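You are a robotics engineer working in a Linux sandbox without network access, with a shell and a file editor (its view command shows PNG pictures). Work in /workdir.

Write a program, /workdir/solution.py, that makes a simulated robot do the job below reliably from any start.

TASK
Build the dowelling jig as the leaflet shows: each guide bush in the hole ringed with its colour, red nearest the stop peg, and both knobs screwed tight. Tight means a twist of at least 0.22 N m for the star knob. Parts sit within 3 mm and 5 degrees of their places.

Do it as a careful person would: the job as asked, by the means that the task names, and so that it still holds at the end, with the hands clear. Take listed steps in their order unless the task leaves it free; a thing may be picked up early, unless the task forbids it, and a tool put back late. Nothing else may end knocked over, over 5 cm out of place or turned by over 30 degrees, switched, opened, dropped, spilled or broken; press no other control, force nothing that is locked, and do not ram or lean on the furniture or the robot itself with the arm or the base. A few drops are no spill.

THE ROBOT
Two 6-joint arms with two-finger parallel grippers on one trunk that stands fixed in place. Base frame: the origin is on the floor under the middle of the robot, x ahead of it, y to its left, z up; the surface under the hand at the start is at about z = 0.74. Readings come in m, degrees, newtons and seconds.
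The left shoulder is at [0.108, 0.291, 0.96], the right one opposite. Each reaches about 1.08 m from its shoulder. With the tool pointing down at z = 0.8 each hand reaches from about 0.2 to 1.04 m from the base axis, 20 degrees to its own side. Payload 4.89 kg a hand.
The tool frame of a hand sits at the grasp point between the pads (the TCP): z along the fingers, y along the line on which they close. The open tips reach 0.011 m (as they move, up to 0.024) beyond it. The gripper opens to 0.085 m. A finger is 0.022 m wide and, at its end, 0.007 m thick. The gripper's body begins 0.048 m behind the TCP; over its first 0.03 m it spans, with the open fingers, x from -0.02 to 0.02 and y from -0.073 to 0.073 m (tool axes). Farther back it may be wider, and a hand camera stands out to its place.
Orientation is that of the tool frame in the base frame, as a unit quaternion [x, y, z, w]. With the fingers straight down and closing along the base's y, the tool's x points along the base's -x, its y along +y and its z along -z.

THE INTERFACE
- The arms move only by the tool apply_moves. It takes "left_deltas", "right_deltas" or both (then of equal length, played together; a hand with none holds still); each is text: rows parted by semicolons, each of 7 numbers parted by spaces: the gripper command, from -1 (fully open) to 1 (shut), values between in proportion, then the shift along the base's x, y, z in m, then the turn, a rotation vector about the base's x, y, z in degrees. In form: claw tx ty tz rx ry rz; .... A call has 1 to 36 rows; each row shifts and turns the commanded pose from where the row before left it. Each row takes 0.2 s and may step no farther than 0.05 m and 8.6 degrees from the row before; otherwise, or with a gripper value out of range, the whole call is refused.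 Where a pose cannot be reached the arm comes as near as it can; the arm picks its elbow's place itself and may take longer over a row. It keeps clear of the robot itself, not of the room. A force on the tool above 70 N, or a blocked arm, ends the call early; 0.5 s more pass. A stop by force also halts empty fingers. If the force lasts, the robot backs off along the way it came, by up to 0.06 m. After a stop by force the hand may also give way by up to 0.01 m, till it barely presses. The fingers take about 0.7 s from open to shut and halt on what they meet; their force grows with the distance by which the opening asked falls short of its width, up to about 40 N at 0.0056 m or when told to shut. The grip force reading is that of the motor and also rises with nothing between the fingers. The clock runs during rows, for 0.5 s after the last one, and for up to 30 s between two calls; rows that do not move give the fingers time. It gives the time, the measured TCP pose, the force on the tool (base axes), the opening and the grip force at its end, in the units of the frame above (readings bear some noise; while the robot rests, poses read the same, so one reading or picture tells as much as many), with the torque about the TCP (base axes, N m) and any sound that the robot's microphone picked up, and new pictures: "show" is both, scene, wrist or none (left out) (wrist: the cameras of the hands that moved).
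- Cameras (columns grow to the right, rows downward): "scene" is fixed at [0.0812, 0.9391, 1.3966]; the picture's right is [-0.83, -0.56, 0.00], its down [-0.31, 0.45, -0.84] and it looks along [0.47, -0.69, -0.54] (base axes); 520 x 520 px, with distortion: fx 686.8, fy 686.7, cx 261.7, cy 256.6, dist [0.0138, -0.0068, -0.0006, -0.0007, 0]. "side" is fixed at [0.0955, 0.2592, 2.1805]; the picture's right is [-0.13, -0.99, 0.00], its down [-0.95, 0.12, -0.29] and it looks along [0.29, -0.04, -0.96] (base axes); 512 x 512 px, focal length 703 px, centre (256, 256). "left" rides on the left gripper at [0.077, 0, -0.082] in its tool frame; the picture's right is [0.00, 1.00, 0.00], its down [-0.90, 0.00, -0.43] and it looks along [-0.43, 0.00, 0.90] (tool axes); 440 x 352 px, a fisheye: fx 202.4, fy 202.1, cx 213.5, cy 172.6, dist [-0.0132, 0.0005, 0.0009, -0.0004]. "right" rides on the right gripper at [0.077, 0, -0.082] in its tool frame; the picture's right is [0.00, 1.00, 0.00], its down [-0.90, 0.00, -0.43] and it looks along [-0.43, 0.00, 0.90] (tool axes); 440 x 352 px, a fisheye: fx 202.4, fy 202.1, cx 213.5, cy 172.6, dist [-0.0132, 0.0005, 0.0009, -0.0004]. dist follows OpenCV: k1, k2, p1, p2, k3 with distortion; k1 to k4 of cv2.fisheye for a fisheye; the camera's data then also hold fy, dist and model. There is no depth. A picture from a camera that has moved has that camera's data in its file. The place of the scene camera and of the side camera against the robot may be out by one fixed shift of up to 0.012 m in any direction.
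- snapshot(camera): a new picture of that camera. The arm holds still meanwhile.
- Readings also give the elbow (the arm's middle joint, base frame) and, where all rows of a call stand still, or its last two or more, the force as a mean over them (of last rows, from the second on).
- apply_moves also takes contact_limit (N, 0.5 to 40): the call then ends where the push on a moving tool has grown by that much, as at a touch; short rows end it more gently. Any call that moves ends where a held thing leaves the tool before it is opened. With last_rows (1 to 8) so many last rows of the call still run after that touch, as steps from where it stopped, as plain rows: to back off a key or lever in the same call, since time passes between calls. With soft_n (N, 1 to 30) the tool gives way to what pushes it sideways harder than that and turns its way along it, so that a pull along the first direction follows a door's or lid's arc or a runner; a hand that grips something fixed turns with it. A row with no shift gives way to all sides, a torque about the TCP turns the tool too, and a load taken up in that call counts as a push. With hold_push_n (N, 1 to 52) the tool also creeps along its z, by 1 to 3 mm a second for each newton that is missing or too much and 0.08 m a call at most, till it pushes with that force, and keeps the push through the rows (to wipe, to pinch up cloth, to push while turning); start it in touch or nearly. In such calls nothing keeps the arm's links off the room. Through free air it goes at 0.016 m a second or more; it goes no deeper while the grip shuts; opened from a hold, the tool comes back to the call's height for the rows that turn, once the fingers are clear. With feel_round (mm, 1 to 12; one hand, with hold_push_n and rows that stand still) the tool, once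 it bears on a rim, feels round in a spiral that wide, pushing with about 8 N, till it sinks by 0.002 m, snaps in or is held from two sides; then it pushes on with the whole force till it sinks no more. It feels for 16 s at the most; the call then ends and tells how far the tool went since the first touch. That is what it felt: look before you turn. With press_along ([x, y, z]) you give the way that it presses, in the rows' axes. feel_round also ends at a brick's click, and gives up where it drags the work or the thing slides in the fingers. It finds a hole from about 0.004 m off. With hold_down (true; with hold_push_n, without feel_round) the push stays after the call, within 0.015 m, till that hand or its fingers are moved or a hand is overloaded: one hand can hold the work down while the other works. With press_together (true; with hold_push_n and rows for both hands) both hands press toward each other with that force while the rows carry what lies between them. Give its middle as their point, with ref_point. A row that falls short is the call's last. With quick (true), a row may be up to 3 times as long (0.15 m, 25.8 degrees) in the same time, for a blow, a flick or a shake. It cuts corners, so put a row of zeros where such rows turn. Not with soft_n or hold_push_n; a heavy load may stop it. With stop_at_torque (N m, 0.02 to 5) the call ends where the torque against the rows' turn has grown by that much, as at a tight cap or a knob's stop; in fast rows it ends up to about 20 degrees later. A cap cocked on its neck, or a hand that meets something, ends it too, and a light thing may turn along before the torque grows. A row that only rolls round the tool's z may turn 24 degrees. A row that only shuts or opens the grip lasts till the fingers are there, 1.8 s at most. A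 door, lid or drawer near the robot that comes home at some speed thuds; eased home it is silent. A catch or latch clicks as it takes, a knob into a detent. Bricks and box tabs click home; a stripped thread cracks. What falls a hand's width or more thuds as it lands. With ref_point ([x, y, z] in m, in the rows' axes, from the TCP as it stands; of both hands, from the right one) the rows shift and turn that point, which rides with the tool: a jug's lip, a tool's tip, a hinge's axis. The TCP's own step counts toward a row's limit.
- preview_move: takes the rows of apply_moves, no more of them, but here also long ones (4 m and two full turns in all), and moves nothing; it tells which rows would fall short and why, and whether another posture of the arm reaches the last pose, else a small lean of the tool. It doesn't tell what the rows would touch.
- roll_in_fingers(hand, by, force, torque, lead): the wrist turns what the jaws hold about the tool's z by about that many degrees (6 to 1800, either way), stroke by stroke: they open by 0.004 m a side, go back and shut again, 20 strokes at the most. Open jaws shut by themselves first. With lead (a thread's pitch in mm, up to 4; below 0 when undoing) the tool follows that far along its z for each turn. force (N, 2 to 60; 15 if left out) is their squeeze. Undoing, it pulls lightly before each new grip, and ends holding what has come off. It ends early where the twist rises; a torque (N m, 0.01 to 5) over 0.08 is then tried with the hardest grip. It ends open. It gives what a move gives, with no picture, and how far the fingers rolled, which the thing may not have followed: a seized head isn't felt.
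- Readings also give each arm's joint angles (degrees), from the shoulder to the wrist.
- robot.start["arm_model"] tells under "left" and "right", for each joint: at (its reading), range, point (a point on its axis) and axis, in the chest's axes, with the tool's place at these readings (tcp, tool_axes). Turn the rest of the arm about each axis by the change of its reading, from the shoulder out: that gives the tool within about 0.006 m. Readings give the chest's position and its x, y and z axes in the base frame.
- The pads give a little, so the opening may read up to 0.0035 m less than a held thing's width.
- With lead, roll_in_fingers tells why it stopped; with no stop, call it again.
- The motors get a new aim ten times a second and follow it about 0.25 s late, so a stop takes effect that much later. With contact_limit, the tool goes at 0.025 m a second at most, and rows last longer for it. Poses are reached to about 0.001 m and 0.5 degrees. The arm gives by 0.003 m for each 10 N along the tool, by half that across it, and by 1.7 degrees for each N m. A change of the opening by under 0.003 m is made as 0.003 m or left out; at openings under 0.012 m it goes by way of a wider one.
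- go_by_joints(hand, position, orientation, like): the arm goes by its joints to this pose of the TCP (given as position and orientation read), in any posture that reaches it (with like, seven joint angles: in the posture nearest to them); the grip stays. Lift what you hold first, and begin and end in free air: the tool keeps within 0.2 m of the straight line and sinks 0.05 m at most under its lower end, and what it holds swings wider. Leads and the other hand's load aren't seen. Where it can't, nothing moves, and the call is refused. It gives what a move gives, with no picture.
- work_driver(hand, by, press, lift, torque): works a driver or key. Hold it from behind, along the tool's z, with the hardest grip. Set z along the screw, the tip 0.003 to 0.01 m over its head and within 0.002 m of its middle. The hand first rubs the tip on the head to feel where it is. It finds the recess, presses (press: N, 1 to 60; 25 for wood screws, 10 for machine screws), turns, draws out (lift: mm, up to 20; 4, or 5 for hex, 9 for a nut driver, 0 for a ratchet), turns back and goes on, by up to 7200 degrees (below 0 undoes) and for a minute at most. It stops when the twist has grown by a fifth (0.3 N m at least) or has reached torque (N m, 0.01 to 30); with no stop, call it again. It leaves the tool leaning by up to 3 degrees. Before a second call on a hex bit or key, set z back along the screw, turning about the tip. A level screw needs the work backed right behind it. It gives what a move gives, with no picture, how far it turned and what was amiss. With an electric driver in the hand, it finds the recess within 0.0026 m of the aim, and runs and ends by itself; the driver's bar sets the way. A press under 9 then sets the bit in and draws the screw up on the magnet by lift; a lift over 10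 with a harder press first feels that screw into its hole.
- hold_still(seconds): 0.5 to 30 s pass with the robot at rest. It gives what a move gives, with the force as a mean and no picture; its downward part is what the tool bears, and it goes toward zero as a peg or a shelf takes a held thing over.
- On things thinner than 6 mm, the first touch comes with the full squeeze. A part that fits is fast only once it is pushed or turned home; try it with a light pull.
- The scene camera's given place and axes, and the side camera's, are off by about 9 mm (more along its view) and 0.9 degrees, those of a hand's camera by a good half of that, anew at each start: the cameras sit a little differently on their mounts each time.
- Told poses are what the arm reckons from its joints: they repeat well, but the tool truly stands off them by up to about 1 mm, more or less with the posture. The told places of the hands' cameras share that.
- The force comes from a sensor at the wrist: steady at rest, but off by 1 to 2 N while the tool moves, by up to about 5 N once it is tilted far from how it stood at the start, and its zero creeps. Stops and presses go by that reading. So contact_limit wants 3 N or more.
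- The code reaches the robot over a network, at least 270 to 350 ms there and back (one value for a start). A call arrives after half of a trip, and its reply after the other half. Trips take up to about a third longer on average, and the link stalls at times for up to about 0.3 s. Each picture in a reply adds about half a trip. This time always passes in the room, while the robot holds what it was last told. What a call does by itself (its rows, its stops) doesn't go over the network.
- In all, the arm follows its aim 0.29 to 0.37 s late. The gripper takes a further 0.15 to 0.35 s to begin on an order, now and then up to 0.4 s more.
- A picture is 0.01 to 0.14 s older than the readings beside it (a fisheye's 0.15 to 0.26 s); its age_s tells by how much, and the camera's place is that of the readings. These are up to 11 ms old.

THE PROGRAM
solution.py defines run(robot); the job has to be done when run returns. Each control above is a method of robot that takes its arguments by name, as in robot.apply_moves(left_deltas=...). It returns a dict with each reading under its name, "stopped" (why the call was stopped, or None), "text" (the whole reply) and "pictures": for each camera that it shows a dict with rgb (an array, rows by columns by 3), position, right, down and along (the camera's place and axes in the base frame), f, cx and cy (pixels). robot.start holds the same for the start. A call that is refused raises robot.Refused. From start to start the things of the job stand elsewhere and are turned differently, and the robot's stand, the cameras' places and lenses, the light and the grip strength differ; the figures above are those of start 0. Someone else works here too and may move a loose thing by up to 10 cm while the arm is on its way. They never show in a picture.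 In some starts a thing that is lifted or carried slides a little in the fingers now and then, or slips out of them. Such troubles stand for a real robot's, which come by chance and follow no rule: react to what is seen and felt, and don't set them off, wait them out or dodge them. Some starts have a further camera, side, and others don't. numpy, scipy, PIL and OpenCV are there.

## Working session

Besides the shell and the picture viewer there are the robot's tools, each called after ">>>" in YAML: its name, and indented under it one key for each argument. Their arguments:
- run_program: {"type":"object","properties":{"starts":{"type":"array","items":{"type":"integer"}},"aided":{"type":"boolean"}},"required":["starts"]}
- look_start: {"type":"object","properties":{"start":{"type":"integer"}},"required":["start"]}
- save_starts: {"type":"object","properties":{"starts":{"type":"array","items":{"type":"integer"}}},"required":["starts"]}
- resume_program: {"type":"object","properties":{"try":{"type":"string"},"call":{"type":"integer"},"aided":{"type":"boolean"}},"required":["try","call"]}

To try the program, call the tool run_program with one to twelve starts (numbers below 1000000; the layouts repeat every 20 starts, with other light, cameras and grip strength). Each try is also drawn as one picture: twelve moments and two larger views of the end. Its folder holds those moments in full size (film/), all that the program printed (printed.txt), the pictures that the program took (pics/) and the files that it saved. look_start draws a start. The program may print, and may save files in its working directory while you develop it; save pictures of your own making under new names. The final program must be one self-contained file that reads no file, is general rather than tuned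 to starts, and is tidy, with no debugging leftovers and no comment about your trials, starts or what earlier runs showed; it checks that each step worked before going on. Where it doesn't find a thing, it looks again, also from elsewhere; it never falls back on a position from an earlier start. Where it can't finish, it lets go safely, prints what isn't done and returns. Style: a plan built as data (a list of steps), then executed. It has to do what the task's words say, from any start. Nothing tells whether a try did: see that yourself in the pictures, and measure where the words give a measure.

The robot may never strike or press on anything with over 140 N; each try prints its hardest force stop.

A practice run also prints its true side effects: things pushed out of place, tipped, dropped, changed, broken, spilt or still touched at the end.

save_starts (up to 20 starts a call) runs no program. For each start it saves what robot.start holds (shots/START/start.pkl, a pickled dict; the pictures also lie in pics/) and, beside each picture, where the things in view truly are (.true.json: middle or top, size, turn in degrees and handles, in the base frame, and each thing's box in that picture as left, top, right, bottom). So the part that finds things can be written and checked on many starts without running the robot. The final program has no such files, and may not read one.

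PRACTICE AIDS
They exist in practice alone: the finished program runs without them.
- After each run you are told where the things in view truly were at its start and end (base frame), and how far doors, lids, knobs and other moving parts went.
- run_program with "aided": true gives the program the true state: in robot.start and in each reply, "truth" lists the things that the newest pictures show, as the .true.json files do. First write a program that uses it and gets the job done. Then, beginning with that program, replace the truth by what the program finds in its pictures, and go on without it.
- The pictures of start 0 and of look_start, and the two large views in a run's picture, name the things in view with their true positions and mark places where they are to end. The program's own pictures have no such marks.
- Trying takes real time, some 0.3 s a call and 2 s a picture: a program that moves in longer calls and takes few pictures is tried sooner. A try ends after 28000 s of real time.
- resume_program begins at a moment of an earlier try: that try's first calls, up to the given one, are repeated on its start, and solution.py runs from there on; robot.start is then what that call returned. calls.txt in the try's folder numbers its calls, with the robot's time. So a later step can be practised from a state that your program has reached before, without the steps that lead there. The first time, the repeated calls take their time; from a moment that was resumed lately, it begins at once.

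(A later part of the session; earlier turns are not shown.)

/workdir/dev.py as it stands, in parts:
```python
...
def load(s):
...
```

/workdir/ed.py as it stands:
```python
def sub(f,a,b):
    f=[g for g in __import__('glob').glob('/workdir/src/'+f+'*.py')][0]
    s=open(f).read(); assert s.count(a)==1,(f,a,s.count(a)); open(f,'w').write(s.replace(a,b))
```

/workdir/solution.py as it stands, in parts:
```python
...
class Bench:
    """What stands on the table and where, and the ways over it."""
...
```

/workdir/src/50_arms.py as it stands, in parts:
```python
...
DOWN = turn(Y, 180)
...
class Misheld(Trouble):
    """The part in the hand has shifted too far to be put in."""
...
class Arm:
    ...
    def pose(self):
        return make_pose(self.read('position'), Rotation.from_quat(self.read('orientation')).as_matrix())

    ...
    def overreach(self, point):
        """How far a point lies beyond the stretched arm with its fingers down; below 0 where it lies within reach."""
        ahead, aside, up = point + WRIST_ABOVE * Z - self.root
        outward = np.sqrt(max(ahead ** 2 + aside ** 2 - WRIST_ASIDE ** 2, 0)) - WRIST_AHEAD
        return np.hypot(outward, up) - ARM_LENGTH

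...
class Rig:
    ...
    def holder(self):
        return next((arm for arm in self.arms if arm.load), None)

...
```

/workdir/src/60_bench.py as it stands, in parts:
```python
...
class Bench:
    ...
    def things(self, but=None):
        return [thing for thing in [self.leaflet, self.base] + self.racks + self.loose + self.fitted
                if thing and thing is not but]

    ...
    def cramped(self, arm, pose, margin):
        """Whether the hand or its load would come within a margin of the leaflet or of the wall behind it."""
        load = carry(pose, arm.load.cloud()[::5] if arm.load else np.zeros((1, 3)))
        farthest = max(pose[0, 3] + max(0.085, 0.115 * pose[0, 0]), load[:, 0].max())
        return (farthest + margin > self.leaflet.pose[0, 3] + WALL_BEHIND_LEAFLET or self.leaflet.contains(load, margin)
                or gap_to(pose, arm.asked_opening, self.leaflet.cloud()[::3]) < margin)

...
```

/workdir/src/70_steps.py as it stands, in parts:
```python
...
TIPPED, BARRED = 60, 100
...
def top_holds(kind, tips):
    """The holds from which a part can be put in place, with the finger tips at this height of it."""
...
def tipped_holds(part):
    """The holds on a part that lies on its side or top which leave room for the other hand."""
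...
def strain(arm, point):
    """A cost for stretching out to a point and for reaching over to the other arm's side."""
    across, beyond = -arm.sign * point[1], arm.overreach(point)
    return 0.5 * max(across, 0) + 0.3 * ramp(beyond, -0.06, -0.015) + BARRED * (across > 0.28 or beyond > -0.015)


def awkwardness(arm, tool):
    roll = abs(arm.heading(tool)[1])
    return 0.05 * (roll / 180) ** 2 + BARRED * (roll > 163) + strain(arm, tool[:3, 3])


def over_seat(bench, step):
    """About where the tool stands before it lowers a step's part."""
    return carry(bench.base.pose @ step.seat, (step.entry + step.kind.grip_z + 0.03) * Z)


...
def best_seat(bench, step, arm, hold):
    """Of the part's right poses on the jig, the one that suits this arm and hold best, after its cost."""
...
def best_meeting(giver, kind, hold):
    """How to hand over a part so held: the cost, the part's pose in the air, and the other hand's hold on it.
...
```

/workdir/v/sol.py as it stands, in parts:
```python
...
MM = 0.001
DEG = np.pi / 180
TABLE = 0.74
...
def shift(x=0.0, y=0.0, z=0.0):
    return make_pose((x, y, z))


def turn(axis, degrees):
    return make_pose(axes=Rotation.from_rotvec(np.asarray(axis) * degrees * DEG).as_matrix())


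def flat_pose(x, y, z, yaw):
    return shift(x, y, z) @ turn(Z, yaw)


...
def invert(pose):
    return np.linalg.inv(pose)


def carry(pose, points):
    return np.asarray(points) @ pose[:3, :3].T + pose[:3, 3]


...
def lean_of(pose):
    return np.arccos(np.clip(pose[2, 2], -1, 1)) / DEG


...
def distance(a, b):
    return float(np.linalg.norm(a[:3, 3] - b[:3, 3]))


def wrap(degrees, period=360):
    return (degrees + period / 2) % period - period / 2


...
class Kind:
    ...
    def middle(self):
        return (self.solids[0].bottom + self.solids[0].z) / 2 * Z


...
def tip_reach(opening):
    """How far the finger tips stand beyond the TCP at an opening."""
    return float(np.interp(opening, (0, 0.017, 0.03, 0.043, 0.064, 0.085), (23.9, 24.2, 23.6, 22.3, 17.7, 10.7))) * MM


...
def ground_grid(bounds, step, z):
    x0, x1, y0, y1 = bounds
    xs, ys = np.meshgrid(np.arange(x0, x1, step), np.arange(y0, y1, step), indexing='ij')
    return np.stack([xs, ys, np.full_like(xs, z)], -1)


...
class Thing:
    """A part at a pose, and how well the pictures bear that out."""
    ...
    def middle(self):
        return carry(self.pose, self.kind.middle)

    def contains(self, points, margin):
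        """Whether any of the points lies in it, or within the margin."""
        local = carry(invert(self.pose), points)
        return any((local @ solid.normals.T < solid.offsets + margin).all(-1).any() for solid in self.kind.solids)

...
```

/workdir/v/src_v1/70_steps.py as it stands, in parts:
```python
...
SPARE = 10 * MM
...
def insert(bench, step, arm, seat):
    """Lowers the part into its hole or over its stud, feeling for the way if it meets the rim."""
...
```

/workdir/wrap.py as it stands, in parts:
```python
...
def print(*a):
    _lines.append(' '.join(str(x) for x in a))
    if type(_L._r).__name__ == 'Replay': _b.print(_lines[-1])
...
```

```bash
cd /workdir; cat runs/025_start14/out.txt
```

```text
0.25 -0.47 ['.', '++...', '+++..', '++++.']
0.25 -0.41 ['.', '+++..', '++++.', '++++.']
0.25 -0.35 ['.', '++++.', '++++.', '+++++']
0.25 -0.29 ['.', '+++++', '+++++', '+++++']
0.25 -0.23 ['.', '+++++', '+++++', '+++++']
0.28 -0.47 ['.', '+++..', '++++.', '++++.']
0.28 -0.41 ['.', '++++.', '++++.', '+++++']
0.28 -0.35 ['.', '++++.', '+++++', '+++++']
0.28 -0.29 ['.', '+++++', '+++++', '+++++']
0.28 -0.23 ['+', '+++++', '+++++', '+++++']
0.31 -0.47 ['.', '++++.', '++++.', '++++.']
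0.31 -0.41 ['.', '++++.', '+++++', '+++++']
0.31 -0.35 ['.', '+++++', '+++++', '+++++']
0.31 -0.29 ['+', '+++++', '+++++', '+++++']
0.31 -0.23 ['+', '+++++', '+++++', '+++++']
0.34 -0.47 ['+', '++++.', '+++++', '+++++']
0.34 -0.41 ['+', '+++++', '+++++', '+++++']
0.34 -0.35 ['+', '+++++', '+++++', '+++++']
0.34 -0.29 ['+', '+++++', '+++++', '+++++']
0.34 -0.23 ['+', '+++++', '+++++', '+++++']
done
```

```bash
cd /workdir; cat src/20_views.py src/30_fitting.py
```

```text
# ---------------------------------------------------------------- pictures

def sample(image, pixels):
    flat = np.asarray(pixels, np.float32).reshape(-1, 2)
    padded = np.resize(flat, (-(-len(flat) // 256) * 256, 2)).reshape(-1, 256, 2)
    values = cv2.remap(image, padded, None, cv2.INTER_LINEAR, borderMode=cv2.BORDER_CONSTANT)
    return values.reshape(-1, *image.shape[2:])[:len(flat)].reshape(pixels.shape[:-1] + image.shape[2:])


def blur(image, sigma):
    return cv2.GaussianBlur(image, (0, 0), sigma)


def disc(radius):
    return cv2.getStructuringElement(cv2.MORPH_ELLIPSE, (2 * radius + 1,) * 2)


def wood(warm, green):
    return ramp(warm, 0.2, 0.36) * ramp(green, -0.2, -0.12) * ramp(green, 0.26, 0.17)


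# How much a colour looks like each paint, from its log ratios against the table's colour:
# warm is red over blue, green is green over the other two, light is the brightness.
PAINTS = {
    'table': lambda warm, green, light: ramp(warm, 0.2, 0.08) * ramp(warm, -0.4, -0.3) * ramp(light, -0.7, -0.5),
    'any': lambda *features: 1 - PAINTS['table'](*features),
    'red': lambda warm, green, light: ramp(green, -0.08, -0.2) * ramp(warm, 0.25, 0.5),
    'yellow': lambda warm, green, light: ramp(green, 0.13, 0.25) * ramp(warm, 0.3, 0.6),
    'blue': lambda warm, green, light: ramp(warm, -0.17, -0.36),
    'wood': lambda warm, green, light: wood(warm - 0.08 + 0.2 * np.maximum(light, 0), green),
    'pale': lambda warm, green, light: wood(warm + 0.2 * np.maximum(light, 0), green) * ramp(light + 7 * green, 0.0, 0.3),
    'brown': lambda warm, green, light: wood(warm - 0.08, green) * ramp(light + 7 * green, 0.45, 0.15),
    'steel': lambda warm, green, light: ramp(warm + 2 * green, 0.55, 0.15) * ramp(warm, -0.15, 0),
    'black': lambda warm, green, light: ramp(light, -0.1, -0.45) * ramp(warm, -0.02, 0.08) * ramp(warm, 0.45, 0.3),
    'brass': lambda warm, green, light: ramp(warm, 0.3, 0.6) * ramp(green, 0.04, 0.12),
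    'slate': lambda warm, green, light: ramp(warm - 0.3 * light, 0.02, 0.16) * ramp(light, 0.35, 0.15) * ramp(warm, 0.45, 0.33),
    'paper': lambda warm, green, light: ramp(light, 0.15, 0.35) * ramp(warm, 0.05, 0.15),
}


def colour_features(logs):
    return logs[..., 0] - logs[..., 2], logs[..., 1] - (logs[..., 0] + logs[..., 2]) / 2, logs.mean(-1)


class Picture:
    """Log colours against the table's (logs), and what is worked out from them."""

    def __init__(self):
        self.cache = {}

    def remember(self, name, make):
        if name not in self.cache:
            self.cache[name] = np.ascontiguousarray(make(), np.float32)
        return self.cache[name]

    def signal(self, name):
        """A picture that is high inside a paint or bore, or on a thin pale line."""
        def make():
            warm, green, light = colour_features(self.logs)
            if name == 'bore':
                return ramp(blur(light, 5) - light, -0.3, 0.5)
            if name == 'line':
                return ramp(light - cv2.morphologyEx(light, cv2.MORPH_OPEN, np.ones((5, 5))), 0.04, 0.3)
            return PAINTS[name](warm, green, light)
        return self.remember(name, make)

    def border_match(self, name, inner, middle, outer):
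        """How well the pixels on and beside a supposed edge show that edge, from 0 to 1."""
        image = self.signal(name)
        if name == 'line':
            return sample(image, middle)
        inside = sample(image, inner)
        if name not in ('steel', 'pale', 'wood'):
            return np.clip(inside - sample(image, outer), 0, 1)
        warm, green, light = colour_features(sample(self.logs, inner) - sample(self.logs, outer))
        contrast = np.abs(warm + 2 * green) + 0.4 * np.abs(light)
        if name == 'steel':
            return ramp(inside, 0.1, 0.4) * ramp(contrast, 0.05, 0.2)
        return np.maximum(inside - sample(image, outer), 0.8 * inside * ramp(contrast, 0.05, 0.2))


class View(Picture):
    """A picture of a hand's fisheye camera, with the camera's and the tool's poses, and the table's corners if known."""

    def __init__(self, picture, tool, opening, mount, table):
        self.rgb = picture['rgb'].astype(np.float32)
        self.focal = np.array([picture['f'], picture.get('fy', picture['f'])])
        self.centre = np.array([picture['cx'], picture['cy']])
        self.lens = np.r_[picture['dist'][:4][::-1], 1]
        axes = np.array([picture['right'], picture['down'], picture['along']]).T
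        self.told = make_pose(picture['position'], Rotation.from_matrix(axes).as_matrix())
        self.tool, self.opening, self.held = tool, opening, []
        self.remount(mount)
        self.refer_to(table)

    def refer_to(self, table):
        self.table, self.cache = table, {}

    def remount(self, mount):
        """Corrects the told pose of the camera by a shift and a rotation vector in its own axes."""
        camera = self.told @ make_pose(mount[:3], Rotation.from_rotvec(mount[3:]).as_matrix())
        self.eye, self.axes = camera[:3, 3], camera[:3, :3]

    def project(self, points):
        local = (points - self.eye) @ self.axes
        radius = np.hypot(local[..., 0], local[..., 1]) + 1e-12
        angle = np.arctan2(radius, local[..., 2])
        return local[..., :2] * (angle * np.polyval(self.lens, angle ** 2) / radius)[..., None] * self.focal + self.centre

    def pixel_size(self, points):
        return np.linalg.norm(points - self.eye, axis=-1) / self.focal[0]

    def in_frame(self, pixels):
        height, width = self.rgb.shape[:2]
        inside = (pixels[..., 1] > 4) & (pixels[..., 1] < height - 5)
        return inside & (np.linalg.norm(pixels - self.centre, axis=-1) < 0.47 * width)

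    def behind_hand(self, points, margin):
        local = invert(self.tool)
        eye, rays = carry(local, self.eye), carry(local, points) - carry(local, self.eye)
        hidden = np.zeros(len(points), bool)
        for low, high in hand_boxes(self.opening)[:-2]:
            with np.errstate(divide='ignore', invalid='ignore'):
                near, far = (low - margin - eye) / rays, (high + margin - eye) / rays
            hidden |= np.minimum(near, far).max(1).clip(0) < np.maximum(near, far).min(1).clip(None, 1)
        return hidden

    def pixels_where(self, test):
        """The pixels whose sight lines pass a test."""
        height, width = self.rgb.shape[:2]
        pixels = np.stack(np.meshgrid(np.arange(1.5, width, 4), np.arange(1.5, height, 4)), -1)
        flat = (pixels - self.centre) / self.focal
        angle = np.linalg.norm(flat, axis=-1, keepdims=True)
        rays = np.concatenate([unit(flat) * np.sin(angle), np.cos(angle)], -1) @ self.axes.T
        passed = self.in_frame(pixels) & test(rays.reshape(-1, 3)).reshape(rays.shape[:2])
        return cv2.resize(passed.astype(np.float32), (width, height)) > 0.99

    @property
    def clear(self):
        """1 where the picture shows the room, 0 where it shows the hand or nothing."""
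        return self.remember('clear', lambda: self.pixels_where(lambda rays: ~self.behind_hand(self.eye + rays, 6 * MM)))

    @property
    def logs(self):
        """Log colours against the table's, which is the bluest large area in view."""
        def make():
            logs, area = np.log(blur(self.rgb, 0.6) + 4), self.clear > 0
            if self.table is not None:
                top = Prism(self.table, TABLE / MM - 1, TABLE / MM)
                over_table = area & self.pixels_where(lambda rays: top.crossed(self.eye, self.eye + rays, 0))
                area = over_table if over_table.mean() > 0.03 else area
            seen = logs[area][::7]
            warm = colour_features(seen)[0]
            table = seen[(warm > np.percentile(warm, 4)) & (warm < np.percentile(warm, 12) + 0.22)]
            return logs - np.median(table, axis=0)
        return self.remember('logs', make)

    def edge_offsets(self, name, points, steps, reach):
        """How many pixels along steps each point's edge truly lies, and how clear that edge is."""
        offsets = np.arange(-reach - 2, reach + 2.01, 0.5)
        pixels = self.project(points[:, None] + offsets[:, None] * steps[:, None])
        colours = sample(self.rgb, pixels)
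        if name == 'line':
            light = colours.mean(-1)
            sharpness = light[:, 3:-3] - (light[:, :-6] + light[:, 6:]) / 2
        else:
            sharpness = np.linalg.norm(colours[:, 4:-2] - colours[:, 2:-4], axis=-1)
        match = self.border_match(name, pixels[:, :-6], pixels[:, 3:-3], pixels[:, 6:])
        offsets, rows = offsets[3:-3], np.arange(len(points))
        merit = np.sqrt(sharpness.clip(0)) * (match + 0.1) * np.exp(-0.5 * (offsets / reach) ** 2)
        best = merit[:, 1:-1].argmax(1) + 1
        for _ in range(2):
            best = (best + np.stack([sharpness[rows, best + k] for k in (-1, 0, 1)]).argmax(0) - 1).clip(1, len(offsets) - 2)
        before, peak, after = (sharpness[rows, best + k] for k in (-1, 0, 1))
        fine = np.clip((after - before) / (2 * np.maximum(2 * peak - before - after, 1e-3)), -1, 1)
        return offsets[best] + 0.5 * fine, (match[rows, best] + 0.1) * ramp(peak, 2, 12)


def ground_grid(bounds, step, z):
    x0, x1, y0, y1 = bounds
    xs, ys = np.meshgrid(np.arange(x0, x1, step), np.arange(y0, y1, step), indexing='ij')
    return np.stack([xs, ys, np.full_like(xs, z)], -1)


def table_pattern(view, grid, step):
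    """The table's mottle as seen from above, and where it shows."""
    warm, _, light = colour_features(view.logs)
    bare = view.clear * (np.abs(warm) < 0.3) * (np.abs(light) < 0.5)
    pixels = view.project(grid)
    steep = np.linalg.norm(grid[..., :2] - view.eye[:2], axis=-1) < 1.3 * (view.eye[2] - TABLE)
    mask = ((sample(cv2.erode(bare, np.ones((7, 7))), pixels) > 0.99) & steep).astype(np.float32)
    pattern = sample(blur(warm, step / (3 * MM)), pixels) * mask
    fine, coarse = (blur(pattern, sigma) / (blur(mask, sigma) + 1e-4) for sigma in (1, 5))
    return fine - coarse, cv2.erode(mask, np.ones((5, 5)))


def calibrate(views):
    """The correction of a camera's mount that lines up the table's pattern in all views, and the misfit left."""
    eyes = np.array([view.eye[:2] for view in views])
    (x0, y0), (x1, y1) = eyes.min(0) - (0.15, 0.2), eyes.max(0) + (0.25, 0.2)
    mount = np.zeros(6)
    for step in np.repeat((6 * MM, 3 * MM, 1.5 * MM), (6, 4, 3)):
        for view in views:
            view.remount(mount)
        grid = ground_grid((x0, x1, y0, y1), step, TABLE)
        patterns, masks = map(np.array, zip(*(table_pattern(view, grid, step) for view in views)))
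        shared = masks.sum(0) >= 2
        slopes = np.stack(np.gradient(patterns, step, axis=(1, 2)), -1)[:, shared]
        patterns, masks = patterns[:, shared], masks[:, shared]
        mean = (patterns * masks).sum(0) / masks.sum(0)
        slope = (slopes * masks[..., None]).sum(0) / masks.sum(0)[:, None]
        effects = []
        for view in views:
            rays = grid[shared] - view.eye
            normals = np.c_[slope, -(slope * rays[:, :2]).sum(1) / rays[:, 2]]
            effects.append(np.c_[normals @ view.axes, np.cross(rays, normals) @ view.axes])
        spread = 1.48 * np.median(np.abs(patterns - mean)[masks > 0])
        weights = masks / (1 + ((patterns - mean) / (2 * spread)) ** 2)
        shares = weights / weights.sum(0)
        effects = (effects - (effects * shares[..., None]).sum(0)).reshape(-1, 6)
        misfits = (patterns - (patterns * shares).sum(0)).ravel()
        weighted = effects.T * weights.ravel()
        mount += np.linalg.solve(weighted @ effects, weighted @ misfits)
    return mount, spread / mean.std()


# ---------------------------------------------------------------- fitting shapes to pictures

@dataclass(eq=False)
class Thing:
    """A part at a pose, and how well the pictures bear that out."""
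    kind: Kind
    pose: np.ndarray
    match: float = 0.0

    @property
    def middle(self):
        return carry(self.pose, self.kind.middle)

    def contains(self, points, margin):
        """Whether any of the points lies in it, or within the margin."""
        local = carry(invert(self.pose), points)
        return any((local @ solid.normals.T < solid.offsets + margin).all(-1).any() for solid in self.kind.solids)

    def clashes(self, others):
        return any(other.contains(self.middle, min(4 * MM, self.kind.deck / 3)) for other in others)

    def cloud(self):
        return carry(self.pose, np.concatenate([solid.cloud() for solid in self.kind.solids]))


def own_edges(kind, pose, view, blockers):
    """For each outline of a part: the points that a view shows, and one pixel's step outward at each."""
    eye = carry(invert(pose), view.eye)
    outlines = [outline for outline in kind.solids + kind.marks if outline.signal]
    found = []
    for index, outline in enumerate(outlines):
        points, tangents, outward = outline.seen_from(eye)
        keep = np.ones(len(points), bool)
        for solid in kind.solids:
            if solid is not outline and outline in kind.solids:
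                keep &= ~solid.crossed(eye, points, 0.5 * MM, np.inf if solid.signal == outline.signal else 0.99)
            elif solid.z > outline.z + MM > MM:
                keep &= ~solid.crossed(eye, points, 1.5 * MM)
        normals = unit(np.cross(points - eye, tangents))
        normals *= np.sign((normals * outward).sum(1))[:, None]
        found.append((np.full(keep.sum(), index), points[keep], normals[keep]))
    owners, points, normals = (np.concatenate(column) for column in zip(*found))
    points, normals = carry(pose, points), normals @ pose[:3, :3].T
    keep = view.in_frame(view.project(points)) & ~view.behind_hand(points, 1.5 * MM)
    for other in blockers:
        local = invert(other.pose)
        for solid in other.kind.solids:
            keep &= ~solid.crossed(carry(local, view.eye), carry(local, points), MM, 0.97)
    steps = normals * view.pixel_size(points)[:, None]
    return [(outlines[index], points[keep & (owners == index)], steps[keep & (owners == index)])
            for index in np.unique(owners[keep])]


def visible_edges(kind, pose, view, blockers):
    members = [Thing(kind, pose)] + [Thing(part.kind, pose @ part.pose) for part in kind.parts]
    others = members + blockers + view.held
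    return [edge for member in members
            for edge in own_edges(member.kind, member.pose, view, [other for other in others if other is not member])]


def edge_match(kind, pose, views, blockers, shifts=np.zeros((1, 3)), width=1.5, facing=(X, Y, Z)):
    """How well the views show the part's edges that face these ways, at this pose moved by each of the shifts."""
    total, count = np.zeros(len(shifts)), 0
    for view in views:
        for outline, points, steps in visible_edges(kind, pose, view, blockers):
            pixels = view.project(points)
            across = view.project(points + width * steps) - pixels
            rates = np.stack([view.project(points + MM * axis) - pixels for axis in (X, Y, Z)]) / MM
            moved = pixels + np.tensordot(shifts, rates, 1)
            weights = min(1, 60 / len(outline.points)) * np.linalg.norm(np.inner(unit(steps), facing), axis=1)
            total += view.border_match(outline.signal, moved - across, moved, moved + across) @ weights
            count += weights.sum()
    return total / max(count, 20 * len(views), 1)


def slide_search(kind, poses, views, blockers, radius):
    """Each pose slid, within the radius, to where it matches best; the best first."""
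    step = max(0.8 * MM, radius / 14)
    line = np.arange(-radius, radius + step / 2, step)
    shifts = np.stack(np.meshgrid(line, line, 0), -1).reshape(-1, 3)
    fits = []
    for pose in poses:
        matches = edge_match(kind, pose, views, blockers, shifts, width=2.0)
        fits.append(Thing(kind, shift(*shifts[matches.argmax()]) @ pose, float(matches.max())))
    return sorted(fits, key=lambda fit: -fit.match)


def refine(kind, start, views, blockers, freedom, axes=np.eye(3), reaches=(4, 3, 2, 1.5, 1.5)):
    """Pulls a pose onto the edges. freedom: how far (mm, degrees) it is expected to shift along and turn about axes."""
    stiffness = np.diag(1 / (np.asarray(freedom) * np.repeat((MM, DEG), 3)) ** 2)
    pose, moved = start, np.zeros(6)
    for reach in reaches:
        pivot = carry(pose, kind.middle)
        found = []
        for view in views:
            for outline, points, steps in visible_edges(kind, pose, view, blockers):
                rates = steps / (steps ** 2).sum(1, keepdims=True)
                found.append((np.c_[rates @ axes, np.cross(points - pivot, rates) @ axes],
                              *view.edge_offsets(outline.signal, points, steps, reach)))
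        if not found:
            return Thing(kind, pose)
        effects, offsets, clarity = (np.concatenate(column) for column in zip(*found))
        change = np.zeros(6)
        for scale in (0.6 * reach, 0.4 * reach, 0.3 * reach, 0.3 * reach):
            weighted = effects.T * clarity / (1 + ((offsets - effects @ change) / scale) ** 2) ** 2
            change = np.linalg.solve(weighted @ effects + stiffness, weighted @ offsets - stiffness @ moved)
        moved += change
        spin = make_pose(axes=Rotation.from_rotvec(axes @ change[3:]).as_matrix())
        pose = shift(*(pivot + axes @ change[:3])) @ spin @ shift(*-pivot) @ pose
    return Thing(kind, pose, float(edge_match(kind, pose, views, blockers)[0]))
```

```bash
cd /workdir; cat src/40_finding.py
```

```text
# ---------------------------------------------------------------- finding things on the table

class Chart(Picture):
    """Views merged into one picture from above, which is sharp at one height."""
    BOUNDS, STEP = (0.14, 1.14, -0.72, 0.72), 2 * MM

    def __init__(self, views, z):
        super().__init__()
        self.grid = ground_grid(self.BOUNDS, self.STEP, z)
        total, weight = np.zeros(self.grid.shape), np.zeros(self.grid.shape[:2])
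        for view in views:
            near = np.linalg.norm(self.grid - view.eye, axis=-1) < 0.7
            pixels, rays = view.project(self.grid[near]), self.grid[near] - view.eye
            trust = (rays[:, 2] / (rays ** 2).sum(1)) ** 4 * (sample(view.clear, pixels) > 0.99)
            total[near] += trust[:, None] * sample(view.logs, pixels)
            weight[near] += trust
        self.seen = weight > 0
        self.logs = (total / (weight[..., None] + 1e-9)).astype(np.float32)

    def project(self, points):
        return (points[..., :2] - self.grid[0, 0, :2])[..., ::-1] / self.STEP

    def area(self, points, margin=0.0):
        """The cells within a margin of the points' convex hull."""
        hull = cv2.convexHull(np.round(self.project(points)).astype(np.int32))
        mask = cv2.fillConvexPoly(np.zeros(self.seen.shape, np.uint8), hull, 1)
        return cv2.polylines(mask, [hull], True, 1, int(2 * margin / self.STEP) + 1) > 0

    def patch_heat(self, paint, corners, yaw):
        """How much a patch of this paint and outline would stand out from its surroundings, at each cell."""
        rim = max(5, int(np.ptp(corners, axis=0).min() / self.STEP / 4))
        half = int(np.linalg.norm(corners, axis=1).max() / self.STEP) + rim + 1
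        cells = (corners @ turn(Z, yaw)[:2, :2].T)[:, ::-1] / self.STEP + half
        inside = cv2.fillPoly(np.zeros((2 * half + 1,) * 2, np.float32), [np.round(cells).astype(np.int32)], 1)
        around = cv2.dilate(inside, disc(rim)) - inside
        return cv2.filter2D(self.signal(paint), -1, inside / inside.sum() - around / around.sum())

    def ring_heat(self, paint, corners):
        """How much of a round border of this paint shows about each cell, less what straight edges account for."""
        cells, spokes = self.project(self.grid), corners[::2, ::-1] / self.STEP
        heat = blur(np.mean([self.border_match(paint, cells + 0.65 * spoke, None, cells + spoke + 2 * unit(spoke))
                             for spoke in spokes], axis=0), 0.7)
        ends = np.round(15 * unit(circle(1)[:14])).astype(int)
        lines = [cv2.line(np.zeros((31, 31), np.uint8), 15 - end, 15 + end, 1) for end in ends]
        return heat - np.max([cv2.morphologyEx(heat, cv2.MORPH_OPEN, line) for line in lines], axis=0)

    def peaks(self, paint, corners, yaws, allowed, count):
        """The poses at which an outline fits best; a round one has no yaws."""
        heats = [self.patch_heat(paint, corners, yaw) for yaw in yaws] or [self.ring_heat(paint, corners)]
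        heat, best = np.max(heats, axis=0) * allowed, np.argmax(heats, axis=0)
        poses = []
        while len(poses) < count and heat.max() > 0.08:
            cell = np.unravel_index(heat.argmax(), heat.shape)
            poses.append(flat_pose(*self.grid[cell], yaws[best[cell]] if yaws else 0))
            heat[self.area(carry(poses[-1], np.c_[corners, np.zeros(len(corners))]), 8 * MM)] = 0
        return poses


def table_top(views):
    """The corners of the table."""
    chart = Chart(views, TABLE)
    bare = cv2.morphologyEx((chart.signal('table') * chart.seen > 0.6).astype(np.uint8), cv2.MORPH_OPEN, disc(4))
    _, labels, stats, _ = cv2.connectedComponentsWithStats(bare)
    points = chart.grid[labels == 1 + stats[1:, cv2.CC_STAT_AREA].argmax()]
    return cv2.boxPoints(cv2.minAreaRect(points[:, :2].astype(np.float32)))


def best_views(views, point, blockers, count):
    """The nearest views that show a point."""
    def shows(view):
        hidden = any(solid.crossed(carry(invert(other.pose), view.eye), carry(invert(other.pose), point[None]), 0, 0.9)[0]
                     for other in blockers for solid in other.kind.solids)
        return sample(view.clear, view.project(point[None]))[0] > 0.99 and not hidden
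    return sorted(filter(shows, views), key=lambda view: np.linalg.norm(view.eye - point))[:count]


def fit_leaflet(pose, views):
    views = best_views(views, pose[:3, 3], [], 6)
    fit = refine(LEAFLET, pose, views, [], (20, 20, 0.1, 3, 0.1, 4), turn(Z, yaw_of(pose))[:3, :3], reaches=(8, 6, 4, 3))
    return Thing(LEAFLET, fit.pose, edge_match(LEAFLET, fit.pose, views, [], width=3)[0])


def find_leaflet(views):
    chart = Chart(views, TABLE)
    feet = chart.peaks('paper', rectangle(-210, 210, 0, 40), range(-140, -39, 4), chart.seen, 6)
    fits = [fit_leaflet(foot @ turn(X, LEAFLET_SLOPE), views) for foot in feet]
    print('  leaflets', np.array([f.match for f in fits]))  # DEV
    return max((fit for fit in fits if fit.match > LEAFLET.least_match), key=lambda fit: fit.match, default=None)


def resting_poses(kind, spot, tilt):
    """The poses in which a part may rest on a spot, tilted so about its x axis."""
    if kind.long:
        yaws = [yaw_of(spot) + end + skew for end in (0, 180)[:1 + (kind.period == 360 or tilt == 90)] for skew in (-3, -1, 1, 3)]
    else:
        yaws = np.arange(0, 360, 20) if tilt % 180 else np.arange(0, max(kind.period, 1), 6)
    tipped = Thing(kind, turn(X, tilt))
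    resting = shift(*-tipped.middle[:2], -tipped.cloud()[:, 2].min()) @ tipped.pose
    return [flat_pose(*spot[:3, 3], yaw) @ resting for yaw in yaws]


def identify(kind, spot, views, blockers):
    """The pose near a spot that fits a kind of part best. A short part seldom leans, a long one may."""
    views = best_views(views, spot[:3, 3] + kind.deck * Z, blockers, 4)
    resting, leaning = (4, 4, 0.1, 0.2, 0.2, 6), (4, 4, 3, 5, 5, 6)
    fits = []
    for tilt in kind.tilts:
        for guess in slide_search(kind, resting_poses(kind, spot, tilt), views, blockers, (16 if kind.long else 8) * MM)[:2]:
            for freedom, doubt in [(leaning, 0)] if kind.long else [(resting, 0), (leaning, 0.12)]:
                fit = refine(kind, guess.pose, views, blockers, freedom)
                afloat = fit.cloud()[:, 2].min() - spot[2, 3]
                fit.match -= doubt + 0.04 * (tilt == 90) + 0.2 * ramp(abs(afloat), 3 * MM, 12 * MM) * (afloat < 0 or not kind.long)
                fit.match *= not fit.clashes(blockers)
                fits.append(fit)
    return max(fits, key=lambda fit: fit.match)


def settled(thing, level):
    """The thing set square and down on a level, where it is that nearly."""
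    kind, pose = thing.kind, thing.pose
    for tilt in kind.tilts:
        upright = pose @ turn(X, -tilt)
        propped = kind.long and abs(pose[2, 0]) > 1.5 * DEG
        if lean_of(upright) < 13 and not propped or not kind.width:
            pose = flat_pose(*thing.middle, yaw_of(upright)) @ turn(X, tilt) @ shift(*-kind.middle)
            afloat = (Thing(kind, pose).cloud()[:, 2].min() if tilt else pose[2, 3]) - level
            return Thing(kind, shift(z=-afloat * (afloat < 3 * MM)) @ pose, thing.match)
    return thing


def follow(thing, views, blockers, rise=0.1, tip=0.05):
    """The thing as new views show it, within a centimetre of where it was. It may have risen (mm) and tipped (degrees)."""
    kind, middle = thing.kind, thing.middle
    skews = (-2, 0, 2) if kind.long else np.arange(0, max(kind.period, 1), 6)
    poses = [shift(*middle) @ turn(Z, skew) @ shift(*-middle) @ thing.pose for skew in skews]
    guess = slide_search(kind, poses, views, blockers, 10 * MM)[0]
    return refine(kind, guess.pose, views, blockers, (3, 3, rise, tip, tip, 3), reaches=(3, 2, 1.5, 1.5))


def free_area(chart, table, known):
    """The cells of the table that are not behind the leaflet or taken up by a part."""
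    area = chart.area(table, 4 * MM)
    for other in known:
        if other.kind is LEAFLET:
            area &= ~chart.area(np.r_[other.cloud(), other.cloud() + X], 0.01)
        elif other.kind.width:
            area &= ~chart.area(other.cloud())
    return area


def bulk(values):
    """The span of the values, without thin tails."""
    density = (np.abs(values[:, None] - values[::5]) < 3).sum(1)
    dense = values[density > 0.4 * density.max()]
    return dense.min(), dense.max()


def find_racks(views, table, known):
    """The pale blocks on the table that are none of the known things."""
    chart = Chart(views, TABLE + RACK_HEIGHT * MM)
    pale = (np.maximum(chart.signal('pale'), chart.signal('paper')) > 0.5) & free_area(chart, table, known)
    blocks = cv2.morphologyEx(pale.astype(np.uint8), cv2.MORPH_CLOSE, disc(2))
    for contour in cv2.findContours(blocks, cv2.RETR_LIST, cv2.CHAIN_APPROX_NONE)[0]:
        if len(contour) < 150:
            cv2.fillPoly(blocks, [contour], 1)
    count, labels = cv2.connectedComponents(cv2.morphologyEx(blocks, cv2.MORPH_OPEN, disc(6)))
    racks = []
    for points in (chart.grid[labels == label] for label in range(1, count)):
        x, y, _ = points.mean(0)
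        along = np.linalg.eigh(np.cov(points[:, :2].T))[1][:, 1]
        pose = flat_pose(x, y, TABLE, np.arctan2(along[1], along[0]) / DEG)
        spans = [bulk(values) for values in carry(invert(pose), points).T[:2] / MM]
        if np.ptp(spans[0]) > 45 and cv2.pointPolygonTest(table, (x, y), True) > 0.035:
            racks.append(Thing(Kind('rack', 'pale', [Prism(rectangle(*spans[0], *spans[1]), 0, RACK_HEIGHT)]), pose))
    return racks


def search(kind, views, table, known, count, support=None):
    """The likeliest places of a kind of part, on the table or on a support, clear of the things known; the best first."""
    top = kind.solids[0]
    level = support.pose[2, 3] + support.kind.deck if support else TABLE + kind.perch
    chart = Chart(views, level + top.z - 3 * MM)
    allowed = free_area(chart, table, [other for other in known if not support or other.cloud()[:, 2].max() > level + MM])
    if support:
        allowed &= chart.area(support.cloud())
    elif kind.perch:
        allowed &= np.any([chart.area(other.cloud(), 0.03) for other in known if other.kind.name == 'rack'], axis=0)
    if kind.long:
        spots = [at_height(spot, level) for spot in chart.peaks(kind.paint, top.corners, range(0, 180, 4), allowed, count + 4)]
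    else:
        glances = [slide_search(kind, [at_height(spot, level)], best_views(views, spot[:3, 3], known, 4), known, 6 * MM)[0]
                   for spot in chart.peaks(kind.paint, top.corners, [], allowed, 30)]
        glances = [glance for glance in glances if not glance.clashes(known)]
        spots = [glance.pose for glance in sorted(glances, key=lambda glance: -glance.match)[:count + 5]]
    found = []
    for fit in sorted((identify(kind, spot, views, known) for spot in spots), key=lambda fit: -fit.match):
        free = sample(allowed.astype(np.float32), chart.project(fit.middle[None]))[0] > 0.5
        if free and not fit.clashes(known + found):
            found.append(settled(fit, level))
    return found
```

```bash
cd /workdir; cat > /tmp/e3.py <<'E'
import sys; sys.path.insert(0,'/workdir')
from ed import sub
sub('70', '''TIPPED, BARRED = 60, 100
''', '''TIPPED, SLANT, BARRED = 60, 20, 100
''')
sub('70', '''def crowding(tool, opening, things):''', '''def slanted(hold, angle):
    """The hold leant about the line on which the fingers close, which reaches nearer to the robot's body."""
    pivot = shift(-np.sign(angle) * 6 * MM, 0, tip_reach(hold.width))
    return replace(hold, pose=hold.pose @ shift(z=-1.5 * MM) @ pivot @ turn(Y, angle) @ invert(pivot))


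def slant_of(load):
    """The angle by which the hold on a load is slanted."""
    ahead, _, down = load.pose[:3, 0 if load.kind.long else 2]
    return -wrap(np.arctan2(ahead, down) / DEG, 90)


def crowding(tool, opening, things):''')
sub('70', '''def choose_hold(bench, step, part):''', '''def sequel_cost(bench, step, arm, hold):
    """A cost for what follows a grip: setting the part down to grip it anew, handing it over, and putting it in."""
    if abs(slant_of(Thing(step.kind, invert(hold)))) > SLANT / 2:
        return 8
    if lean_of(hold @ DOWN) > TIPPED:
        return best_meeting(arm, step.kind, hold)[0] + min(strain(arm.other, over_seat(bench, step)), 2)
    seating = best_seat(bench, step, arm, hold)[0] if step.kind.long else 0
    return min(seating, BARRED / 20) + min(strain(arm, over_seat(bench, step)), 2)


def choose_hold(bench, step, part):''')
sub('70', '''    kind, tipped = part.kind, lean_of(part.pose) > TIPPED
    foot = np.r_[part.middle[:2], part.cloud()[:, 2].min()]
''', '''    kind = part.kind
    holds = tipped_holds(part) if lean_of(part.pose) > TIPPED else top_holds(kind, kind.grip_z)
    foot = np.r_[part.middle[:2], part.cloud()[:, 2].min()]
''')
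sub('70', '''    for hold in tipped_holds(part) if tipped else top_holds(kind, kind.grip_z):
''', '''    for hold in holds + [slanted(hold, angle) for hold in holds for angle in (-SLANT, SLANT)]:
''')
sub('70', '''        now += hold.cost
        for arm in bench.rig.arms:
            later = min(strain(arm.other if tipped else arm, over_seat(bench, step)), 2)
            if tipped:
                later += best_meeting(arm, kind, hold.pose)[0]
            elif kind.long:
                later += min(best_seat(bench, step, arm, hold.pose)[0], BARRED / 2)
            if arm.overreach(tool[:3, 3]) < -8 * MM:
                options.append((now + awkwardness(arm, tool) + 10 * bench.cramped(arm, tool, 0) + later, arm, hold, opening))
''', '''        for arm in bench.rig.arms:
            if arm.overreach(tool[:3, 3]) < -8 * MM:
                cost = hold.cost + now + awkwardness(arm, tool) + 10 * bench.cramped(arm, tool, 0)
                options.append((cost + sequel_cost(bench, step, arm, hold.pose), arm, hold, opening))
''')
sub('70', '''    if faint and bench.doubted_loads.count(step) < 2:
        bench.doubted_loads.append(step)
        raise Misheld(f'the {step.name} has shifted in the fingers')
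''', '''    if faint:
        doubt_hold(bench, step, 'has shifted in the fingers')
''')
sub('70', '''def line_up(bench, step, arm):''', '''def doubt_hold(bench, step, why):
    """Has the part gripped anew, unless that has been done twice already to no avail."""
    bench.doubted.append(step)
    if bench.doubted.count(step) <= 2:
        raise Misheld(f'the {step.name} {why}')


def line_up(bench, step, arm):''')
sub('60', 'self.failed_grips, self.doubted_loads = [], []', 'self.failed_grips, self.doubted = [], []')
sub('80', '''        raise Misheld(f'only the other arm reaches the place of the {step.name}')
''', '''        doubt_hold(bench, step, 'is in the hand that is too far from its place')
''')
sub('80', '''    if lean_of(DOWN @ rig.holder.load.pose) > TIPPED:
''', '''    if abs(slant_of(rig.holder.load)) > SLANT / 2:
        raise Misheld(f'the {step.name} is held aslant')
    if lean_of(DOWN @ rig.holder.load.pose) > TIPPED:
''')
sub('70', '''    upright = flat_pose(0, 0, 0, 90) @ DOWN
    drop = TABLE - carry(upright, arm.load.cloud())[:, 2].min()
    options = []
    for spot in ground_grid((0.42, 0.72, -0.45, 0.46), 0.03, max(drop, TABLE + tip_reach(arm.opening) + MM)).reshape(-1, 3):
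        tool = shift(*spot) @ upright
        taken = any(thing.contains(carry(tool, arm.load.cloud()[::3]), 0.02) for thing in bench.things())
        options.append((BARRED * taken + crowding(tool, arm.opening + SPARE, bench.things()) + awkwardness(arm, tool)
                        + min(strain(arm.other, spot), 2) + distance(tool, arm.pose), tool))
''', '''    level = turn(Z, 90) @ DOWN @ turn(Y, slant_of(arm.load))
    cloud = carry(level, arm.load.cloud()[::3])
    height = TABLE + max(-cloud[:, 2].min(), tip_reach(arm.opening) + MM)
    options = []
    for spot in ground_grid((0.39, 0.76, -0.45, 0.46), 0.03, height).reshape(-1, 3):
        tool = shift(*spot) @ level
        inset = min(cv2.pointPolygonTest(bench.rig.table, point, True) for point in (spot + cloud)[::3, :2].tolist())
        taken = inset < 0.05 or bench.cramped(arm, tool, 0.02) or any(thing.contains(spot + cloud, 0.02) for thing in bench.things())
        options.append((BARRED * taken + crowding(tool, arm.opening + SPARE, bench.things()) + awkwardness(arm, tool)
                        + min(strain(arm.other, spot), 2) + distance(tool, arm.pose), tool))
''')
sub('50', '"""The part in the hand has shifted too far to be put in."""', '"""The part in the hand is held so that it cannot be put in."""')
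E
python3 /tmp/e3.py; sed -n '/^def sequel_cost/,/^def nearest_twin/p' src/70_steps.py; cat fake.py
```

```text
def sequel_cost(bench, step, arm, hold):
    """A cost for what follows a grip: setting the part down to grip it anew, handing it over, and putting it in."""
    if abs(slant_of(Thing(step.kind, invert(hold)))) > SLANT / 2:
        return 8
    if lean_of(hold @ DOWN) > TIPPED:
        return best_meeting(arm, step.kind, hold)[0] + min(strain(arm.other, over_seat(bench, step)), 2)
    seating = best_seat(bench, step, arm, hold)[0] if step.kind.long else 0
    return min(seating, BARRED / 20) + min(strain(arm, over_seat(bench, step)), 2)


def choose_hold(bench, step, part):
    """The arm, hold and opening, within reach, that keep farthest from everything else, now and later."""
    kind = part.kind
    holds = tipped_holds(part) if lean_of(part.pose) > TIPPED else top_holds(kind, kind.grip_z)
    foot = np.r_[part.middle[:2], part.cloud()[:, 2].min()]
    around = [thing for thing in bench.things(but=part) if not thing.contains(foot, 2 * MM + kind.perch)]
    options = []
    for hold in holds + [slanted(hold, angle) for hold in holds for angle in (-SLANT, SLANT)]:
        tool = part.pose @ hold.pose
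        now, opening = cheapest([(crowding(tool, hold.width + spare, around) + 0.15 * (spare < SPARE), hold.width + spare)
                                 for spare in (SPARE, SPARE / 2)])
        now += sum(distance(tool, failed) < 5 * MM and np.linalg.norm(turn_between(tool, failed)) < 40 for failed in bench.failed_grips)
        for arm in bench.rig.arms:
            if arm.overreach(tool[:3, 3]) < -8 * MM:
                cost = hold.cost + now + awkwardness(arm, tool) + 10 * bench.cramped(arm, tool, 0)
                options.append((cost + sequel_cost(bench, step, arm, hold.pose), arm, hold, opening))
    for cost, arm, hold, opening in sorted(options, key=lambda option: option[0]):
        print(f'  hold cost {cost:.2f}', arm.side, round(arm.heading(part.pose @ hold.pose)[1]), hold.pose[:3, 3] / MM, round(opening / MM))  # DEV
        bench.park(arm.other)
        if arm.reaches(bench.route(arm, shift(x=-0.005, z=-0.005) @ part.pose @ hold.pose)):
            return arm, hold, opening
    raise Lost(part, 'is out of reach')


def nearest_twin(thing, pose):
# dry run: kinematic robot, pictures from a recorded survey, to catch coding slips
from dev import *
import solution
class Replay:
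    Refused=Exception
    def __init__(s,d):
        s.L=readlog(d); s.start=s.L[0][2]; s.i=0
    def __getattr__(s,n):
        def f(**kw):
            s.i+=1
            if s.i>=len(s.L) or s.L[s.i][0]!=n: raise SystemExit(f'log ends at {s.i} {n} {kw}')
            return s.L[s.i][2]
        return f
if __name__=='__main__': solution.run(Replay(sys.argv[1]))
```

```bash
cd /workdir; python3 - <<'E'
import sys; sys.path.insert(0,'/workdir')
from ed import sub
sub('70','return min(seating, BARRED / 20) + min','return seating + min')
E
cat > chaos8.py <<'E'


# ---- dev: slanted hold first, for each step
_sequel, _choose, _tried = sequel_cost, choose_hold, set()
def sequel_cost(bench, step, arm, hold):
    cost = _sequel(bench, step, arm, hold)
    return -8 if cost == 8 and step not in _tried else cost
def choose_hold(bench, step, part):
    try: return _choose(bench, step, part)
    finally: _tried.add(step)
def _truth(name):
    for _, _, r in _L.log[::-1]:
        c = [(np.array(t['centre']) / MM, t['tilt']) for t in r.get('truth', []) if name.split()[-1] in t['name'] and name.split()[0] in t['name']] if r['pictures'] else []
        if c: return c
_find_again = Bench.find_again
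def _fa(self, thing):
    _find_again(self, thing); part = self.loose[-1]
    print('FOUND', part.kind.name, round(part.match, 2), part.middle / MM, round(lean_of(part.pose)), 'put', thing.middle / MM, round(lean_of(thing.pose)), 'true', _truth(part.kind.name))
Bench.find_again = _fa
E
cat src/[0-9]*.py chaos8.py wrap.py > solution.py; python3 -c "import solution"
```

```text
(no output)
```

>>> run_program:
  starts: [142,145]
  aided: true

```text
start 142: the program ran to its end; ended at 2596 s after 511 calls; force stops 0; side effects: none; picture: runs/026_start142/film.png
truly, at the start (base frame, m): black jig base middle [0.421, -0.102, 0.787], turned -177.0 degrees; stop peg middle [0.6, 0.066, 0.758], turned 2.0 degrees; cherry fence middle [0.433, 0.226, 0.764], turned 84.0 degrees; red guide bush middle [0.28, 0.089, 0.753], turned -44.0 degrees; yellow guide bush middle [0.589, 0.168, 0.753], turned -170.0 degrees; blue guide bush middle [0.548, 0.022, 0.753], turned 175.0 degrees; maple guide bar middle [0.656, 0.364, 0.749], turned 31.0 degrees; walnut spacer middle [0.425, -0.326, 0.757], turned 106.0 degrees; wide washer middle [0.37, -0.223, 0.763], turned -90.0 degrees; walnut spacer middle [0.401, -0.394, 0.757], turned 67.0 degrees; wide washer middle [0.37, -0.287, 0.763], turned -90.0 degrees; star knob middle [0.427, 0.019, 0.751], turned 11.0 degrees; star knob middle [0.553, -0.246, 0.751], turned -45.0 degrees; dowelling jig leaflet middle [0.785, -0.03, 0.873], turned -96.0 degrees
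truly, at the end (base frame, m): black jig base middle [0.42, -0.1, 0.787], turned -179.0 degrees; stop peg middle [0.492, -0.114, 0.768], turned 108.0 degrees; cherry fence middle [0.421, -0.149, 0.771], turned 1.0 degrees; red guide bush middle [0.465, -0.119, 0.814], turned -59.0 degrees; yellow guide bush middle [0.42, -0.12, 0.814], turned 11.0 degrees; blue guide bush middle [0.376, -0.12, 0.814], turned -79.0 degrees; maple guide bar middle [0.421, -0.12, 0.807], turned -179.0 degrees; walnut spacer middle [0.526, -0.118, 0.781], turned -57.0 degrees; wide washer middle [0.525, -0.119, 0.817], turned -119.0 degrees; walnut spacer middle [0.316, -0.12, 0.781], turned 165.0 degrees; wide washer middle [0.316, -0.12, 0.817], turned 30.0 degrees; star knob middle [0.316, -0.121, 0.83], turned 91.0 degrees; star knob middle [0.526, -0.118, 0.83], turned -92.0 degrees
Trouble: the stop peg is held aslant. | Trouble: the fence is held aslant. | Trouble: the first spacer is held aslant. | Trouble: the spacer is not where it was. | Trouble: the guide bar is held aslant. | Trouble: the red bush is held aslant. | Trouble: the yellow bush is held aslant. | Trouble: the blue bush is held aslant. | Trouble: the first washer is held aslant. | Trouble: the second washer is held aslant. | Trouble: the first knob is held aslant. | Trouble: the second knob is held aslant. | The jig is built.

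start 145: the program ran to its end; ended at 2652 s after 529 calls; force stops 0; side effects: none; picture: runs/026_start145/film.png
truly, at the start (base frame, m): black jig base middle [0.671, -0.058, 0.787], turned -96.0 degrees; stop peg middle [0.534, 0.073, 0.75], turned -39.0 degrees; cherry fence middle [0.485, 0.08, 0.765], turned -90.0 degrees; red guide bush middle [0.552, -0.059, 0.753], turned 155.0 degrees; yellow guide bush middle [0.545, -0.173, 0.753], turned 148.0 degrees; blue guide bush middle [0.554, 0.01, 0.753], turned 173.0 degrees; maple guide bar middle [0.648, 0.303, 0.749], turned 136.0 degrees; walnut spacer middle [0.464, -0.373, 0.757], turned 101.0 degrees; wide washer middle [0.52, -0.323, 0.763], turned -90.0 degrees; walnut spacer middle [0.468, -0.195, 0.757], turned -140.0 degrees; wide washer middle [0.52, -0.387, 0.763], turned -90.0 degrees; star knob middle [0.707, -0.238, 0.751], turned 172.0 degrees; star knob middle [0.579, -0.254, 0.751], turned 109.0 degrees; dowelling jig leaflet middle [0.908, -0.008, 0.873], turned -97.0 degrees
truly, at the end (base frame, m): black jig base middle [0.673, -0.058, 0.787], turned -99.0 degrees; stop peg middle [0.7, 0.01, 0.768], turned 17.0 degrees; cherry fence middle [0.722, -0.066, 0.771], turned 81.0 degrees; red guide bush middle [0.7, -0.018, 0.814], turned -139.0 degrees; yellow guide bush middle [0.693, -0.062, 0.814], turned -71.0 degrees; blue guide bush middle [0.685, -0.107, 0.814], turned -19.0 degrees; maple guide bar middle [0.693, -0.062, 0.807], turned -100.0 degrees; walnut spacer middle [0.676, -0.165, 0.781], turned -144.0 degrees; wide washer middle [0.71, 0.042, 0.817], turned 50.0 degrees; walnut spacer middle [0.71, 0.042, 0.781], turned -84.0 degrees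; wide washer middle [0.675, -0.165, 0.817], turned 98.0 degrees; star knob middle [0.71, 0.042, 0.83], turned 136.0 degrees; star knob middle [0.675, -0.165, 0.83], turned 169.0 degrees
Trouble: the stop peg is held aslant. | Trouble: the fence is held aslant. | Trouble: the first spacer is held aslant. | Trouble: the second spacer is held aslant. | Trouble: the guide bar is held aslant. | Trouble: the guide bar slipped out of the fingers. | Trouble: the red bush is held aslant. | Trouble: the yellow bush is held aslant. | Trouble: the blue bush is held aslant. | Trouble: the blue bush slipped out of the fingers. | Trouble: the first washer is held aslant. | Trouble: the second washer is held aslant. | Trouble: the first knob is held aslant. | Trouble: the second knob is held aslant. | The jig is built.
```

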